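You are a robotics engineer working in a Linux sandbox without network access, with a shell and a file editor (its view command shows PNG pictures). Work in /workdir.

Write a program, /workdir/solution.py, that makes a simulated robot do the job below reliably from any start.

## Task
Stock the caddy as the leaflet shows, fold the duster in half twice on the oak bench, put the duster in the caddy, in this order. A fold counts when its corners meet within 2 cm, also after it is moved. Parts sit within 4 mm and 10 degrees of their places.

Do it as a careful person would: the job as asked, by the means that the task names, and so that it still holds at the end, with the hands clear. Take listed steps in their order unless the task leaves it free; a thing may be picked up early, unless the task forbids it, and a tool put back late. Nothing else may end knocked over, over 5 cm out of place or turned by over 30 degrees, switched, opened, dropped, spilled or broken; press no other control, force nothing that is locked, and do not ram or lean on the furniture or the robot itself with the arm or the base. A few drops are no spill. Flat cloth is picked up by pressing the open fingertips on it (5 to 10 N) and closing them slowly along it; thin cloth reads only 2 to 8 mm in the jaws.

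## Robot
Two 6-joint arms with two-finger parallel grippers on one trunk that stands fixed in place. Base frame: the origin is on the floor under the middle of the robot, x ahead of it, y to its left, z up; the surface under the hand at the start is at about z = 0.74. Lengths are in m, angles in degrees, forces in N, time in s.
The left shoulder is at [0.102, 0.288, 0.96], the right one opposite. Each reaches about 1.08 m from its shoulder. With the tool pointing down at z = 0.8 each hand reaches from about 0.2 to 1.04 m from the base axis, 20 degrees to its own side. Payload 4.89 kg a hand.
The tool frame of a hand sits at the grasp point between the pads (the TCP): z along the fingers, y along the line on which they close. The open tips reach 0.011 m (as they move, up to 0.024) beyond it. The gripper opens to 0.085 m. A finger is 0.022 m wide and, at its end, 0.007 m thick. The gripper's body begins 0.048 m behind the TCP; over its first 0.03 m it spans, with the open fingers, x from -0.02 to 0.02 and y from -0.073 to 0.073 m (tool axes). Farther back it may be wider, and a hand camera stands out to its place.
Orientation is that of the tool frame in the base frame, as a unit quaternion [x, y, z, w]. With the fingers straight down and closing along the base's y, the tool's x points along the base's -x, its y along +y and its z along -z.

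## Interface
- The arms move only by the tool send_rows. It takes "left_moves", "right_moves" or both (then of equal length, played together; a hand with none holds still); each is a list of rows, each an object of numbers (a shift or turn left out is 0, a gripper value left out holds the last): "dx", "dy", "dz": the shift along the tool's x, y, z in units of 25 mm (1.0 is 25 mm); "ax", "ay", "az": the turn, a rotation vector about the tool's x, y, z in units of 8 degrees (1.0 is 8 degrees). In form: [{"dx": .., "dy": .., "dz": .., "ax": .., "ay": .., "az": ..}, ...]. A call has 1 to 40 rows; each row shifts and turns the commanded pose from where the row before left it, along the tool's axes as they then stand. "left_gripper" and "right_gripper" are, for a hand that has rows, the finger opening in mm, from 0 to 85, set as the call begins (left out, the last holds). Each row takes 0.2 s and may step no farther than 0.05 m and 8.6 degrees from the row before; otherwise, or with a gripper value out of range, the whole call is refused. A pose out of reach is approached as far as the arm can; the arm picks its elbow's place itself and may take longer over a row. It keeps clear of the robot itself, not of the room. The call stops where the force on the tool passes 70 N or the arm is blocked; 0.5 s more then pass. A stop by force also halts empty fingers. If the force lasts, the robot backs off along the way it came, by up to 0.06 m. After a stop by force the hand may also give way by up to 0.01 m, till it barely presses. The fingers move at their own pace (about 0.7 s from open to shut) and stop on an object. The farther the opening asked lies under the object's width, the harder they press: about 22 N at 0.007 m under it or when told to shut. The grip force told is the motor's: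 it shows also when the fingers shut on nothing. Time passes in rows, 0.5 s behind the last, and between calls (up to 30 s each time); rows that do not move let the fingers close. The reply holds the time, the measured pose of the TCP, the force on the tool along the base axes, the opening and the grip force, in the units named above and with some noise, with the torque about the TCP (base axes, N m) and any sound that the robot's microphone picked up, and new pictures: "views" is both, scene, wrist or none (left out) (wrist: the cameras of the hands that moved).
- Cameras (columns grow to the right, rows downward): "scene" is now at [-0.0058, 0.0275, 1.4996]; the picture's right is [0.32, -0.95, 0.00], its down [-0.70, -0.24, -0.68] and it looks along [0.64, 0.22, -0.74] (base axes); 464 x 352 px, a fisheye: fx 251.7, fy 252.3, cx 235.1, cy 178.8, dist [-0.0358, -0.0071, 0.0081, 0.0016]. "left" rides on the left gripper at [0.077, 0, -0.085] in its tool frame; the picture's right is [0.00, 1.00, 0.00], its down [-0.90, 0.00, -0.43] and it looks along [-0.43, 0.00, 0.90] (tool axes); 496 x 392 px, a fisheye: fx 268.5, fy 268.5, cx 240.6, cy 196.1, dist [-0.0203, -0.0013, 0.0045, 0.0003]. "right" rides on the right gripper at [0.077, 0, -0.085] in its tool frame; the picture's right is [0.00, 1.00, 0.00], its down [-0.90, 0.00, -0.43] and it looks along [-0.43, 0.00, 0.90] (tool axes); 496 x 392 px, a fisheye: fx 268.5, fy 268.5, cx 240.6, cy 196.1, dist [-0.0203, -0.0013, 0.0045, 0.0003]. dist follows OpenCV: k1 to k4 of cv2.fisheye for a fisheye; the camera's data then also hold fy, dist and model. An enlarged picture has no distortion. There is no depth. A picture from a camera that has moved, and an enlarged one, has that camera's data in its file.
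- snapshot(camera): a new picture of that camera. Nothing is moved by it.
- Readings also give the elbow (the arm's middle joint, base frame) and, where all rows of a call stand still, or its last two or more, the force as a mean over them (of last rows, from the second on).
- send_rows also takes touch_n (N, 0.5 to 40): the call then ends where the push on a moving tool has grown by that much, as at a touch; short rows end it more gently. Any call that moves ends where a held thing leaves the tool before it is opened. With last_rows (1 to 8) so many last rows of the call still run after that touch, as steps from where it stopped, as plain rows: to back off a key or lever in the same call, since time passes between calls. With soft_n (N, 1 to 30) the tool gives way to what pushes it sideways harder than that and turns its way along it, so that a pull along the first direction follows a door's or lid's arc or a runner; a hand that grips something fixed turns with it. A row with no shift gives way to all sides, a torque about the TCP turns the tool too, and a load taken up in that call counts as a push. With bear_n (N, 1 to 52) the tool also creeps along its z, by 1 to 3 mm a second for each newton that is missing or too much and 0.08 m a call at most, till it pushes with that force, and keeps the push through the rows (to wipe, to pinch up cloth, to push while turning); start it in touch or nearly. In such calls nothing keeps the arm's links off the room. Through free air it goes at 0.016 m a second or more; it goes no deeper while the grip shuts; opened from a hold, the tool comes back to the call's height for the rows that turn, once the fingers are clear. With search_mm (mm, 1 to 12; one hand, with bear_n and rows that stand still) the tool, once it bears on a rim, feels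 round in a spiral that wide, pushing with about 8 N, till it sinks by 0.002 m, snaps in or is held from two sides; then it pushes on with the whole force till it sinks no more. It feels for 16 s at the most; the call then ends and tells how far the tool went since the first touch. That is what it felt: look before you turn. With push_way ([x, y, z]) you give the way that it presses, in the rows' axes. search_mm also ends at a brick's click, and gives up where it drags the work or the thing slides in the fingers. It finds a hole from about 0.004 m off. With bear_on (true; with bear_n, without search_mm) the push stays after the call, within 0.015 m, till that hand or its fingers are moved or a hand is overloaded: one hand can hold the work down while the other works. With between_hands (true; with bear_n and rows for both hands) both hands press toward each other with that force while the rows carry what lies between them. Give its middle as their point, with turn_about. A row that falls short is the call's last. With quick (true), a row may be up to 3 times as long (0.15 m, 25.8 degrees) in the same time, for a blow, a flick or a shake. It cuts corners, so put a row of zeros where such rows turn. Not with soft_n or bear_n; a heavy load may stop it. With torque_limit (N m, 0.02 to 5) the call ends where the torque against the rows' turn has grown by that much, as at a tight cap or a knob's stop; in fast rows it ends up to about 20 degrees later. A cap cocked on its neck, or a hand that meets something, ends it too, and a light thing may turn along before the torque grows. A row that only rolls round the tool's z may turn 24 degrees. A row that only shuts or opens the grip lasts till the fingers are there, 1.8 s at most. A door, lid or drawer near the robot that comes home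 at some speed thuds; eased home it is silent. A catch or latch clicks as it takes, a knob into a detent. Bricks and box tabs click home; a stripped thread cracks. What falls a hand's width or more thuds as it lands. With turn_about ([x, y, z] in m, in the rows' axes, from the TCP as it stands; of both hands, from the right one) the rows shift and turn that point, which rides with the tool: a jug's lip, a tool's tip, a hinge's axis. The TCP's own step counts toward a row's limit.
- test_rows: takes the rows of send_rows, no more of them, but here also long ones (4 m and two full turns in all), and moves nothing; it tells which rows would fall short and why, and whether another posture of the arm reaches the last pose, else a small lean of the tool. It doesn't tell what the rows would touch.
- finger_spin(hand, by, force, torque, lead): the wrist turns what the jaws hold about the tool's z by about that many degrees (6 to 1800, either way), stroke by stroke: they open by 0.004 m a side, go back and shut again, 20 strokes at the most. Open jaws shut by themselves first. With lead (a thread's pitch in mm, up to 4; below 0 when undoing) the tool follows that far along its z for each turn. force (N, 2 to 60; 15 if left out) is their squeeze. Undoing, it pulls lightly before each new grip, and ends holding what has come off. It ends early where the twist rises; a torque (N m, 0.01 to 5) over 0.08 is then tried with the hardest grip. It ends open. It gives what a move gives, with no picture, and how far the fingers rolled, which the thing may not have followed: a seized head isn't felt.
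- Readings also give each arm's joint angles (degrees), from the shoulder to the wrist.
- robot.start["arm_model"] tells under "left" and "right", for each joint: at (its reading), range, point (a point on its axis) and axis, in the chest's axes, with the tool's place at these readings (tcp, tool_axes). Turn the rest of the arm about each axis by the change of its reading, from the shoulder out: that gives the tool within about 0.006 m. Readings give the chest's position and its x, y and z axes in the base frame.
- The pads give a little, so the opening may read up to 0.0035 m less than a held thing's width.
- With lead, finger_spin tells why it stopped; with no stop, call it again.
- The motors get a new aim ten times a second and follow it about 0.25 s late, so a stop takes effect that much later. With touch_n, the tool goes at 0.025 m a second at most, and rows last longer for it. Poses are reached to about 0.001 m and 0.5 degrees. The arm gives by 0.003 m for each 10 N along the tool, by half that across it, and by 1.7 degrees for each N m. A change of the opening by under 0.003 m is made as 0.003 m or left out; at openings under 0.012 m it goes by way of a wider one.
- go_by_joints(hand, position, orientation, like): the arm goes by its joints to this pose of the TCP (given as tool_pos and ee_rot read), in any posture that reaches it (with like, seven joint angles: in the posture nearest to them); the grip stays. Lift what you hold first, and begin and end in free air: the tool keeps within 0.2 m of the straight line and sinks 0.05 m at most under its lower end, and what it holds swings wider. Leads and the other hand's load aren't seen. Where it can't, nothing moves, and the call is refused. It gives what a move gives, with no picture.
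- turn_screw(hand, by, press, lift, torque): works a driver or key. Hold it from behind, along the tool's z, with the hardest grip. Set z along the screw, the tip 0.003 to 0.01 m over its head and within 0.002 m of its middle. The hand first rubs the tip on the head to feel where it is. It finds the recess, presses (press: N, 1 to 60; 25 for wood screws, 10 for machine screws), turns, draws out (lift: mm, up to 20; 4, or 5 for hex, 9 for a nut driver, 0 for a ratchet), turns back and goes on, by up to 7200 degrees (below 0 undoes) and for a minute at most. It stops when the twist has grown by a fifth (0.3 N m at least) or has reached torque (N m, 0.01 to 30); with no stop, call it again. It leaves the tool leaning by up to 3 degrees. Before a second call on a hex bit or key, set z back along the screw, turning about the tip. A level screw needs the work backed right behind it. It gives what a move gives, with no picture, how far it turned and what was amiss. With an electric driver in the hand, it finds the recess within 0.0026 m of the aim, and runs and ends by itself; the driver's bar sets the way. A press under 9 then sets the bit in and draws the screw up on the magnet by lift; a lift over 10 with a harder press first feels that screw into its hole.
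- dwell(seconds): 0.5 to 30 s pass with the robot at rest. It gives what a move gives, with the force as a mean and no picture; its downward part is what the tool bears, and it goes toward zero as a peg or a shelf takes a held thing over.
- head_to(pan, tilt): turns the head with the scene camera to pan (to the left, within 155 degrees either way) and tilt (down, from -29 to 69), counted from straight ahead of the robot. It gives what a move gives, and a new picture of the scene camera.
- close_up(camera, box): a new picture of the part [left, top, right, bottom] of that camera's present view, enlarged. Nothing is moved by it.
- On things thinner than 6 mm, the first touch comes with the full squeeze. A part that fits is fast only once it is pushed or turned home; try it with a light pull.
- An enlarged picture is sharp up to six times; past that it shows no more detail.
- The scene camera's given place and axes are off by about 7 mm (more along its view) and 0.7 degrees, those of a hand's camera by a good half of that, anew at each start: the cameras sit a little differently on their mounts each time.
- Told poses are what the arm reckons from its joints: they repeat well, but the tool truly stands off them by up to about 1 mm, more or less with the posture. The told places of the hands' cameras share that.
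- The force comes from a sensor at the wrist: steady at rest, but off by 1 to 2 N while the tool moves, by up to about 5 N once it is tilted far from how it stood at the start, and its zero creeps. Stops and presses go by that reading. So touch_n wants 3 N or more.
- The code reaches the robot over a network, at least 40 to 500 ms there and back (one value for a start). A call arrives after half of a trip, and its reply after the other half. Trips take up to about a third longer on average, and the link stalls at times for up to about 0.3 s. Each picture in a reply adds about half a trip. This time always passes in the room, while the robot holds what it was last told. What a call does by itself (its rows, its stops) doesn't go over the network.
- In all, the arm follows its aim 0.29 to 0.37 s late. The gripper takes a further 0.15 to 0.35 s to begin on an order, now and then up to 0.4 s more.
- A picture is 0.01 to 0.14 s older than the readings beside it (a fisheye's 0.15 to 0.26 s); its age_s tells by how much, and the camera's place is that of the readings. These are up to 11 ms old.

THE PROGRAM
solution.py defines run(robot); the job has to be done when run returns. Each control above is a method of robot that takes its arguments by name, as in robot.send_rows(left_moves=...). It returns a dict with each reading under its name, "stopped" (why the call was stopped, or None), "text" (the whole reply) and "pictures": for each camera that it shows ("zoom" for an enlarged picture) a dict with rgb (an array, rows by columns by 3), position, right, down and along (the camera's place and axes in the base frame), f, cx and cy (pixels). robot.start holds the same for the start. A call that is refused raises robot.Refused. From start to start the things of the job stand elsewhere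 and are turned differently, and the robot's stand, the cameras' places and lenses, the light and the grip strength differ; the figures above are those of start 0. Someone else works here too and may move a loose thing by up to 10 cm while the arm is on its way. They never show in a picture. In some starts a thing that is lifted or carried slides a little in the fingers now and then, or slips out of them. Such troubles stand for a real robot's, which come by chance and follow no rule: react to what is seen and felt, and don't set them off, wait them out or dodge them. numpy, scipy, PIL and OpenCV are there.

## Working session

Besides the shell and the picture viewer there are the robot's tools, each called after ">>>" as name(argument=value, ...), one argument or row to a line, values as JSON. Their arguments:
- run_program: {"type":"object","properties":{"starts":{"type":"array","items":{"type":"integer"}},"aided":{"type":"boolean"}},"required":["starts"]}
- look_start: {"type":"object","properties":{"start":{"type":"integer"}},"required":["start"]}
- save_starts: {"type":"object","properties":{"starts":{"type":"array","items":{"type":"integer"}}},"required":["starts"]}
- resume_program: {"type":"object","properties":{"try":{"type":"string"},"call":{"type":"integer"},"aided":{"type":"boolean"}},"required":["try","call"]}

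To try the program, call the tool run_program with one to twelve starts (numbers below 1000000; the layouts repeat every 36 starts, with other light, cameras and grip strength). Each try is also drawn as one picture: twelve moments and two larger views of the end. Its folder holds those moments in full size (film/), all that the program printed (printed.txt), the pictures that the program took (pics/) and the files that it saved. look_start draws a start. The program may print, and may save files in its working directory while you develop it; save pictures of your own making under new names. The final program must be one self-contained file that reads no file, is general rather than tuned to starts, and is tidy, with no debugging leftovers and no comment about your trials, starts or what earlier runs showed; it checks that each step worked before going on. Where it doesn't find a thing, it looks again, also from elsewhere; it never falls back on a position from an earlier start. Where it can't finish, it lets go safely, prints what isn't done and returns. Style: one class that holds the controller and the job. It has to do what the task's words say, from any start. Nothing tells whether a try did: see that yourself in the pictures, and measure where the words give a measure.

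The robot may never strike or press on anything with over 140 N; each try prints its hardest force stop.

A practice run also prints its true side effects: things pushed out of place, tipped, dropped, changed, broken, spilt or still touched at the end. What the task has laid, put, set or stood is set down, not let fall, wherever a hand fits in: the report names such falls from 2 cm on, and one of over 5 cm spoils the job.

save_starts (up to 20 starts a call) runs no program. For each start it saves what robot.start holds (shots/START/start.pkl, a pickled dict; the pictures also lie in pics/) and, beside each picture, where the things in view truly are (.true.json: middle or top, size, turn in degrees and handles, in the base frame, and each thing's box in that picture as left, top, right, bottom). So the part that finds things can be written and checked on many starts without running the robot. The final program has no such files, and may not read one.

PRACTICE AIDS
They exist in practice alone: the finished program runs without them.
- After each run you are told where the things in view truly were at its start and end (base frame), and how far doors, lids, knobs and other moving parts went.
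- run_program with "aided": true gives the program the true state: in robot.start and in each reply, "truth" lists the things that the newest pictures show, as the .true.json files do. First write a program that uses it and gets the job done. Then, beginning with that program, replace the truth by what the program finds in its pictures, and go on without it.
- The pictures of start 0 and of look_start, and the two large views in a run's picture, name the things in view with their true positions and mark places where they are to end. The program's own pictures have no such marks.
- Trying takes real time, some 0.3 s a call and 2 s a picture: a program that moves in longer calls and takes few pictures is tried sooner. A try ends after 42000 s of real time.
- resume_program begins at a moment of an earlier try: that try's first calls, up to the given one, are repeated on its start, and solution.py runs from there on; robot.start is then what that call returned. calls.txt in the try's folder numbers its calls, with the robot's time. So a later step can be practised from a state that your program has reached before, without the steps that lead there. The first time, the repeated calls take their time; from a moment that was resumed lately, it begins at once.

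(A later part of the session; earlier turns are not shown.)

```bash
cd /workdir && ls && ls src dev && wc -l src/*
```

```text
__pycache__
dev
log.txt
pics
runs
shots
solution.py
src
start0
dev:
base.py
brief.py
c1.py
c2.py
c3.py
c4.py
cc.py
cl.py
col.py
cs.py
e1.py
e10.py
e11.py
e12.py
e13.py
e14.py
e15.py
e2.py
e3.py
e4.py
e5.py
e6.py
e7.py
e8.py
e9.py
e_cloth_064.txt
e_cloth_b1.txt
e_cloth_classic.txt
e_cloth_mfold2.txt
e_cloth_s.txt
e_cloth_turnstow.txt
ed.py
f1.py
first.py
fl.py
h.py
k.py
lay.py
lg.sh
lib.py
mk.sh
mk2.sh
mkres.py
mock.py
mont.py
o.png
p.py
pol.py
sheet.py
show.py
summ.py
summ2.py
t1.py
t2.py
t3.py
t4.py
v.py
w.py

src:
a_head.py
b_1caddy.py
b_2parts.py
c_motion.py
d_1bearings.py
d_2stock.py
e_cloth.py
f_job.py
y_dbg.py
y_state.py
z1.py
z2.py
z3.py
z4.py
z5.py
z6.py
z7.py
z8.py
z9.py
  190 src/a_head.py
   79 src/b_1caddy.py
  152 src/b_2parts.py
  149 src/c_motion.py
   66 src/d_1bearings.py
  339 src/d_2stock.py
  370 src/e_cloth.py
   23 src/f_job.py
   94 src/y_dbg.py
   19 src/y_state.py
    7 src/z1.py
   29 src/z2.py
    7 src/z3.py
   11 src/z4.py
    5 src/z5.py
   29 src/z6.py
   19 src/z7.py
   16 src/z8.py
    6 src/z9.py
 1610 total
064 analysis: 7/12 <=20mm; failures = fresh curl of last-pinched (sheet far) corners -> dog-ear under strip in shallow trail / droop+fold in clasp; 238 asymmetric M-pinch. Ideas: fold 1 w/ EDGE DRAG fully on bench, press corners, slide-turn strip 90; plough flap open
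065: fold 1 = edge drag + press corners + slide-turn (064 version saved dev/e_cloth_064.txt); hole_drift fallback applied
```

```bash
cd /workdir && cat src/e_cloth.py
```

```text
    # ---------------------------------------------------------------- handling the duster

    def survey(self, offset=(0.03, 0), half=(0.23, 0.28), distance=0.48, lift=0.001, hand=None):
        """The duster's outline and area, seen from above a point that is counted from the work place."""
        target = self.work + [*offset, lift]
        view = self.look(hand or self.nearer_hand(target), target, (*half, 0), distance)
        picture, grid = plan_view(view, target, half, target[2])
        return largest_outline(is_duster(picture), grid)

    def find_duster(self):
        """The duster's outline and area, at the work place or else anywhere on the bench."""
        for offset in ((0.03, 0), (0.03, -0.28), (0.03, 0.28), (0.15, -0.3), (0.15, 0.3)):
            outline, area = self.survey(offset)
            if area > 0.004:
                return outline, area
        raise Trouble("the duster is not to be seen")

    def measure(self, middle, size, lift=0.003, margin=0.045):
        """The four edges of the folded duster, which is expected there and of that size along x and y."""
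        half = np.array(size) / 2 + margin
        outline, area = self.survey(middle - self.work[:2], half, 0.3 + 0.38 * max(size), lift, "right")
        if area < 0.015:
            raise Mishap("the duster does not lie where it was laid")
        return fit_quad(outline)

    def room_to_pinch(self, spot, yaw):
        fingers = [spot + direction(yaw + 90) * reach for reach in (-0.03, 0, 0.03)]
        things = [thing for thing in (self.board, rectangle(self.caddy, CADDY)) if thing is not None]
        clear = all(outside(thing, finger) > 0.018 for thing in things for finger in fingers)
        return clear and all(-0.01 < finger[0] - self.edge < 0.33 for finger in fingers)

    def approach(self, grips, height):
        """Legs that bring the hands down over grips, {hand: (spot, yaw)} with or without a lean after the yaw."""
        legs = [{hand: self.raised(hand) for hand in grips}]
        if len(grips) == 2:
            apart = (grips["left"][0] - grips["right"][0]) * 0.15
            apart[1] = max(apart[1] + 0.04, 0.15 - 3 * apart[1])
            legs.append({hand: pose(at(spot + SIDE[hand] * apart, TRAVEL_Z + 0.04), *attitude)
                         for hand, (spot, *attitude) in grips.items()})
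        return legs + [{hand: pose(at(spot, z), *attitude) for hand, (spot, *attitude) in grips.items()}
                       for z in (TRAVEL_Z, height)]

    def holding(self, hands=HANDS):
        return [hand for hand in hands if EMPTY < self.opening(hand) < 0.02]

    def pinch(self, grips, opening=50, force=7):
        """Press the open fingertips on the cloth under them and close them along it; gives the hands that hold."""
        touch = BENCH_Z + TIP - retreat(opening)
        if not self.follow(self.approach(grips, touch + 0.012)[-1:], grip=opening):
            return []
        self.follow(self.approach(grips, touch)[-1:], step=0.004, bear_n=force, rest=1)
        if max(self.place(hand)[2] for hand in grips) > touch + 0.014:
            return []
        for width in np.linspace(opening, 0, 3 if opening <= 50 else 5)[1:]:
            self.wait(grips, 3, grip=width, bear_n=force)
        self.follow([{hand: shifted(self.pose(hand), dz=0.012) for hand in grips}], rest=1)
        return self.holding(grips)

    def hover(self, grips):
        return self.follow(self.approach(grips, BENCH_Z + TIP + 0.012), grip=50)

    def grab(self, grips, inward, peeler=None):
        """Pinch, and try again farther in where a hand got nothing; the peeler is to get the top layer alone."""
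        def deeper(hands, bite):
            return {hand: (grips[hand][0] + inward[hand] * bite, grips[hand][1]) for hand in hands}

        held = []
        if self.hover(grips):
            for bite, opening in ((0, 50), (0.008, 65), (0.016, 65)):
                empty = [hand for hand in grips if hand not in (*held, peeler)]
                held += self.pinch(deeper(empty, bite), opening) if empty else []
            if peeler:
                for bite in (0.016, 0.028, 0.008, 0.04, 0.022):
                    if self.pinch(deeper([peeler], bite), 30, 5) and self.opening(peeler) < ONE_LAYER:
                        break
                held += self.holding([peeler])
        loose = [hand for hand in grips if hand not in held]
        if loose:
            self.let_go(loose, np.zeros(2), 50)
        return held

    def tow(self, legs, **options):
        """Move hands that hold the duster, and make sure that they still do."""
        if not self.follow(legs, **options) or len(self.holding(legs[-1])) < len(legs[-1]):
            raise Mishap("the duster slipped or could not be carried")

    def let_go(self, hands, away, opening=28):
        """Open, draw the fingers off the cloth and make sure that none of it came along."""
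        for _ in range(3):
            self.wait(hands, grip=opening)
            low = {hand: self.pose(hand) for hand in hands}
            self.follow([{hand: shifted(q, away * reach, rise) for hand, q in low.items()}
                         for reach, rise in ((0.012, 0.006), (0.015, 0.04), (0.015, 0.1))], step=0.03)
            self.wait(hands, 3, grip=0)
            hands = self.holding(hands)
            if not hands:
                return
            self.follow([{hand: shifted(low[hand], dz=0.02) for hand in hands}])
            opening = 70

    def abreast(self, x, z, span, yaws, y=0.0, slew=0.0, lean=(0, 0)):
        """The hands of yaws side by side, about a point that is counted from the work place."""
        half = at(direction(90 + slew) * span / 2, 0)
        return {hand: pose(self.work + [x, y, z] + SIDE[hand] * half, yaw + slew, lean) for hand, yaw in yaws.items()}

    def lifting(self, poses, x, height):
        """Legs that lift two grips and swing them side by side; also their span and their yaws there."""
        line = (poses["left"] - poses["right"])[:2]
        middle = (poses["left"] + poses["right"])[:2] / 2 - self.work[:2]
        span, slew = np.linalg.norm(line), wrap(heading(line) - 90)
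        yaws = {hand: poses[hand][3] - slew for hand in HANDS}
        legs = [self.abreast(middle[0] * (1 - t) + x * t, z, span, yaws, middle[1] * (1 - t), slew * (1 - t))
                for t, z in ((0, 0.12), (1 / 3, 0.2), (2 / 3, max(0.2, height - 0.06)), (1, height))]
        return legs, span, yaws

    def pair_grips(self, left, right):
        """Grips at two spots, with the jaws closing across the line between them."""
        line = heading(right - left)
        swing = wrap(-90 - line) / 2
        return {hand: (spot, self.easy_yaw(hand, spot, line + swing) - swing)
                for hand, spot in zip(HANDS, (left, right))}

    def trail_out(self, hand):
        """Let the duster hang from one hand and lay it out long across the bench."""
        self.park(OTHER[hand])
        yaw, side = self.pose(hand)[3], SIDE[hand]
        way = [(-0.07, 0.17, 0.47), (-0.07, 0.17, 0.41), (-0.06, 0.1, 0.36), (-0.03, -0.03, 0.2), (0, -0.155, 0.034)]
        self.move(hand, self.raised(hand, TRAVEL_Z + 0.03),
                  *[pose(self.work + [x, y * side, z], yaw) for x, y, z in way])
        self.let_go([hand], np.array([0, -side]))

    def draw_over_edge(self, span, yaws, low, end, lean=0):
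        """Lower the hanging cloth in front of the bench and draw it over the edge, which smooths it."""
        high = self.place("right")[2] - BENCH_Z
        self.tow([self.abreast(-0.205, z, span, yaws) for z in (high, low)], step=0.03)
        way = [(-0.15, 0.055 + (low - 0.09) / 2, 0), (-0.09, 0.045, lean / 2), (end, 0.031, lean)]
        self.tow([self.abreast(x, z, span, yaws, lean=(ahead, 0)) for x, z, ahead in way], step=0.022)

    def hang_and_lay(self):
        """Let the duster hang from both hands, pull its upper edge taut and lay it down."""
        legs, span, yaws = self.lifting({hand: self.pose(hand) for hand in HANDS}, -0.135, 0.37)
        self.tow(legs, rest=1)
        if span < 0.32 and not self.follow([self.abreast(-0.135, 0.37, 0.33, yaws)], step=0.004, touch_n=3.5):
            span = np.linalg.norm(self.place("left") - self.place("right")) - 0.008
        else:
            span = max(span, 0.33)
        self.tow([self.abreast(-0.135, 0.37, span, yaws)], step=0.01)
        self.draw_over_edge(span, yaws, 0.14, 0.125)
        self.let_go(HANDS, np.array([1, 0]))

    def ranked_pairs(self, outline, area, tried):
        """Pairs of tips to hang the duster by, the most promising first; tried lists the last hangings."""
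        tips, ranked = outline_tips(outline), []
        for i, one in enumerate(tips):
            for other in tips[:i]:
                line, middle = one.place - other.place, (one.place + other.place) / 2
                length = np.linalg.norm(line)
                if not 0.22 < length < 0.42:
                    continue
                off = np.abs((outline - one.place) @ [-line[1], line[0]]) / length
                bulge = min(off[other.index:one.index].max(), np.r_[off[:other.index], off[one.index:]].max())
                score = one.merit + other.merit
                if area < 0.042 and not tried:
                    score = score / 2 + length / 0.03
                else:
                    score -= max(0, (0.305 if area > 0.07 else 0.28) - length) / 0.015
                    score -= max(0, length - 0.335) / 0.02 + min(bulge, 0.04) / 0.04 + 6 * middle[0]
                    score -= 4 * sum(abs(area - then) < 0.004 and np.linalg.norm(middle - there) < 0.04
                                     for then, there in tried)
                ranked.append((score, one, other))
        return [pair for _, *pair in sorted(ranked, key=lambda entry: -entry[0])]

    def take_two(self, outline, area, tried):
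        """Pinch the best pair of tips that the hands can get at; None if there is none."""
        for pair in self.ranked_pairs(outline, area, tried)[:8]:
            pair.sort(key=lambda tip: -tip.place[1])
            for left, right in (pair, pair[::-1]):
                if left.place[1] - right.place[1] < -0.06:
                    continue
                for bite in (0.027, 0.04):
                    grips = self.pair_grips(*(tip.place + tip.inward * bite for tip in (left, right)))
                    if all(self.room_to_pinch(*grip) for grip in grips.values()):
                        legs = self.approach(grips, BENCH_Z + TIP)
                        if self.reachable(legs + self.lifting(legs[-1], -0.135, 0.37)[0]):
                            blunter = "left" if left.bend > right.bend else "right"
                            peeler = blunter if tried and area < 0.06 else None
                            tried.append((area, (left.place + right.place) / 2))
                            return self.grab(grips, {"left": left.inward, "right": right.inward}, peeler)
                        break
        return None

    def take_one(self, outline, boldness):
        """Pinch the sharpest tip that a hand can get at."""
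        tips = outline_tips(outline)
        tips.sort(key=lambda tip: tip.bend / 40 - np.linalg.norm(tip.place - outline.mean(0)) / 0.03
                  + tip.place[0] / 0.06 + boldness * self.dice.normal())
        first = self.nearer_hand(self.work)
        for bite in (0.027, 0.05):
            for tip in tips:
                spot = tip.place + tip.inward * bite
                for hand in (first, OTHER[first]):
                    grips = {hand: (spot, self.easy_yaw(hand, spot, heading(tip.inward)))}
                    if self.room_to_pinch(*grips[hand]):
                        self.park(OTHER[hand])
                        if self.reachable(self.approach(grips, BENCH_Z + TIP)):
                            return self.grab(grips, {hand: tip.inward})
        return []

    def spread_out(self):
        """Hang the duster up and lay it down until it lies open; gives its edges."""
        tried = None
        for attempt in range(30):
            outline, area = self.find_duster()
            if area > 0.07:
                sheet = fit_quad(outline)
                self.debug("SHEET", sheet)
                near, right, far, left = DUSTER - sheet.edges
                if near < 0.008 and far < 0.017 and max(left, right) < 0.052 and abs(left - right) < 0.025 \
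                        and sheet.stray < 0.016:
                    return sheet
            stuck = tried is None or sum((then > 0.07) == (area > 0.07) for then, _ in tried) > 4
            held = None if stuck else self.take_two(outline, area, tried)
            if held is None:
                held = self.take_one(outline, min(attempt / 8, 1))
            try:
                if len(held) == 2:
                    self.hang_and_lay()
                elif held:
                    self.trail_out(held[0])
                    tried = []
            except Mishap:
                self.lay_down_duster()
                tried = []
        raise Trouble("the duster would not lie open")

    def lane(self):
        """The y at which both hands reach under the folded duster most easily, and it lies clear of the caddy."""
        return max(min(0, self.work[1] + 0.03), rectangle(self.caddy, CADDY)[:, 1].max() + 0.125)

    def first_fold(self, sheet):
        """Pinch the middles of the side hems, let the halves hang together and draw them over the bench's edge."""
        near_left, near_right, far_right, far_left = sheet.corners
        left = near_left + unit(far_left - near_left) * (DUSTER / 2 + 0.002)
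        right = near_right + unit(far_right - near_right) * (DUSTER / 2 + 0.002)
        inset, yaw = unit(right - left) * 0.02, heading(left - right)
        grips = {"left": (left + inset, yaw), "right": (right - inset, yaw)}
        if not self.hover(grips) or len(self.pinch(grips)) < 2:
            raise Mishap("the hems were not caught")
        held = {hand: self.pose(hand) for hand in HANDS}
        span, yaws = np.linalg.norm(self.place("left") - self.place("right")), dict.fromkeys(HANDS, 90)
        self.tow([{hand: shifted(q, dz=0.16) for hand, q in held.items()}], step=0.02, rest=2)
        self.debug("HANG")
        self.draw_over_edge(span, yaws, 0.09, 0.04, 20)
        self.debug("LAID")
        self.let_go(HANDS, np.array([1, 0]), 20)
        strip = self.measure(self.work[:2] - [0.028, 0], (DUSTER / 2, DUSTER))
        self.press({hand: (corner + [0.02, -0.012 * SIDE[hand]], 0) for hand, corner in zip(HANDS, strip.corners)})
        return strip

    def press(self, spots):
        """Press the cloth flat with the shut fingertips, at {hand: (spot, yaw)}."""
        if self.follow(self.approach(spots, BENCH_Z + TIP + 0.025), grip=0):
            self.follow(self.approach(spots, BENCH_Z + TIP + 0.005)[-1:], step=0.005, bear_n=8, rest=4)
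        self.follow([{hand: shifted(self.pose(hand), dz=0.04) for hand in spots}])

    def slide(self, piece, end):
        """Press on the folded duster and slide it until an end, given by its corners, juts over the bench's front."""
        middle = piece.corners.mean(0)
        axis = end.mean(0) - middle
        goal = np.array([self.edge - OVERHANG + np.linalg.norm(axis), self.lane()])
        turn = wrap(180 - heading(axis), -45)
        yaw = self.easy_yaw("right", middle, heading(axis) + 90 + turn / 2) - turn / 2
        touch = BENCH_Z + TIP - retreat(85) + 0.005
        self.park("left")
        if not self.follow(self.approach({"right": (middle, yaw)}, touch + 0.015), grip=85):
            raise Mishap("the hand did not get onto the duster")
        self.move("right", pose(at(middle, touch), yaw), step=0.004, bear_n=4, rest=2)
        level = self.place("right")[2]
        for spot in (middle, goal):
            self.move("right", pose(at(spot, level), yaw + turn), step=0.008, swing=5, bear_n=4, rest=1)
        self.move("right", shifted(self.pose("right"), dz=0.06), step=0.02)
        return self.measure(goal, (2 * np.linalg.norm(axis), DUSTER / 2))

    def clasp(self, frame, x, z, pitch, spread=0.0):
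        """Poses with the fingertips side by side, x ahead in a frame and z up, and the wrists pitched ahead."""
        poses = {}
        for hand, side in SIDE.items():
            turn = Rotation.from_euler("ZYX", [frame[2], pitch, -SPLAY * side], degrees=True) * rotation(pose(UP, -90))
            tips = at(placed(frame, [x, side * (self.span / 2 + spread)]), BENCH_Z + z)
            poses[hand] = pose(tips - turn.apply(UP) * TIP, *attitude(turn, -90))
        return poses

    def carry(self, frame, *way, step=0.012):
        """Lead the clasped end through stops (x, z, pitch) in a frame."""
        self.tow([self.clasp(frame, *stop) for stop in way], step=step, rest=2)

    def near_corners(self, piece):
        return np.array([corner_of(piece.outline, [-1, side]) for side in (1, -1)])

    def take_overhang(self, piece):
        """Take the end that juts over the bench's front by its faces; gives the frame of the grips and their depth."""
        if abs(self.edge - self.near_corners(piece)[:, 0].mean() - OVERHANG) > 0.004:
            piece = self.slide(piece, piece.corners[:2])
        ahead, across = self.near_corners(piece).T
        jut = self.edge - ahead
        self.debug("JUT", mm(jut))
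        if jut.min() < 0.012 or jut.max() > 0.037:
            raise Mishap("the duster does not jut over the bench's edge as it should")
        frame = np.array([self.edge, across.mean(), 0])
        self.span = np.ptp(across) - 2 * GRIP_INSET

        def under(x, z, opening=85):
            """Poses with the tips of the lower fingers there."""
            jaw = opening / 2000 * direction(-PITCH) + retreat(opening) * direction(-PITCH - 90)
            return self.clasp(frame, x + jaw[0], z + jaw[1], PITCH)

        self.park(*HANDS)
        way = [self.clasp(frame, 0, 0.2, 0, 0.12), self.clasp(frame, -0.01, 0.1, PITCH / 2),
               under(-0.04, -0.005), under(-0.022, -0.033)]
        if not (self.follow(way, grip=85) and self.follow([under(-0.003, -0.033)], step=0.006, touch_n=6)):
            raise Mishap("the hands did not get under the duster")
        self.follow([under(-0.003, 0.001), under(-0.001, 0.005)], step=0.006)
        for opening in (68, 51, 34, 17, 0):
            self.follow([under(-0.001, 0.007, opening)], step=0.005, grip=opening, rest=1)
        self.debug("JAWS")
        if len(self.holding()) < 2:
            raise Mishap("the end of the duster was not caught")
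        return frame, jut[0] + 0.005

    def far_corner(self, near):
        """The far left corner of the strip, near a place, seen by the left hand while it holds the other end."""
        target = at(near, BENCH_Z + 0.003)
        picture, grid = plan_view(self.enlarge("left", target, (0.06, 0.05, 0)), target, (0.06, 0.05), target[2])
        outline, area = largest_outline(is_duster(picture), grid)
        if area < 0.0009:
            raise Mishap("the far end of the duster is not where it should be")
        self.debug("FAR", corner_of(outline, [1, 1]) - self.work[:2])
        return corner_of(outline, [1, 1])

    def second_fold(self, strip):
        """Lift the near end of the strip, which draws the far end nearer, and lay the one on the other."""
        frame, bite = self.take_overhang(self.slide(strip, strip.corners[1:3]))
        self.carry(frame, (-0.005, 0.05, PITCH), (0, 0.1, PITCH / 2), (0.035, 0.145, 0), step=0.015)
        self.debug("HANG")
        half = self.span / 2 + GRIP_INSET
        corner = frame[:2] + [0.19, half]
        for way in ((-0.087, 0.115, 5), (-0.049, 0.075, 12)), ((-0.011, 0.03, 18), (0, 0.012, 20)):
            corner = self.far_corner(corner)
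            self.carry([*corner - [bite + 0.005, half], 0], *way)
        self.debug("LAID")
        self.let_go(HANDS, np.array([1, 0]), 18)
        return self.measure(corner - DUSTER / 4, PACKET)

    def stow(self, packet):
        """Hang the packet by the end with the four corners, set its crease down in the well and lay it back."""
        packet = self.slide(packet, packet.corners[2:])
        frame, bite = self.take_overhang(packet)
        length = packet.edges[1::2].mean() - bite + 0.005
        self.carry(frame, (0, 0.05, PITCH), (0.025, 0.12, PITCH / 2), (0.06, 0.19, -10), step=0.015)
        self.debug("HANG")
        self.carry(self.caddy, (0, 0.19, -10), step=0.02)
        self.carry(self.caddy, (0.047, length + 0.03, -10))
        self.carry(self.caddy, (0.047, length + 0.008, -10), (0.017, length - 0.002, -14))
        self.debug("HANG")
        self.carry(self.caddy, (-0.015, length - 0.024, -18), (-0.045, length - 0.058, -22), (-0.07, 0.04, -25),
                   (-0.083, 0.018, -25))
        self.debug("LAID")
        self.let_go(HANDS, np.array([-0.6, 0]), 20)
        return self.measure(placed(self.caddy, WELL), PACKET, 0.01, 0.035)
```

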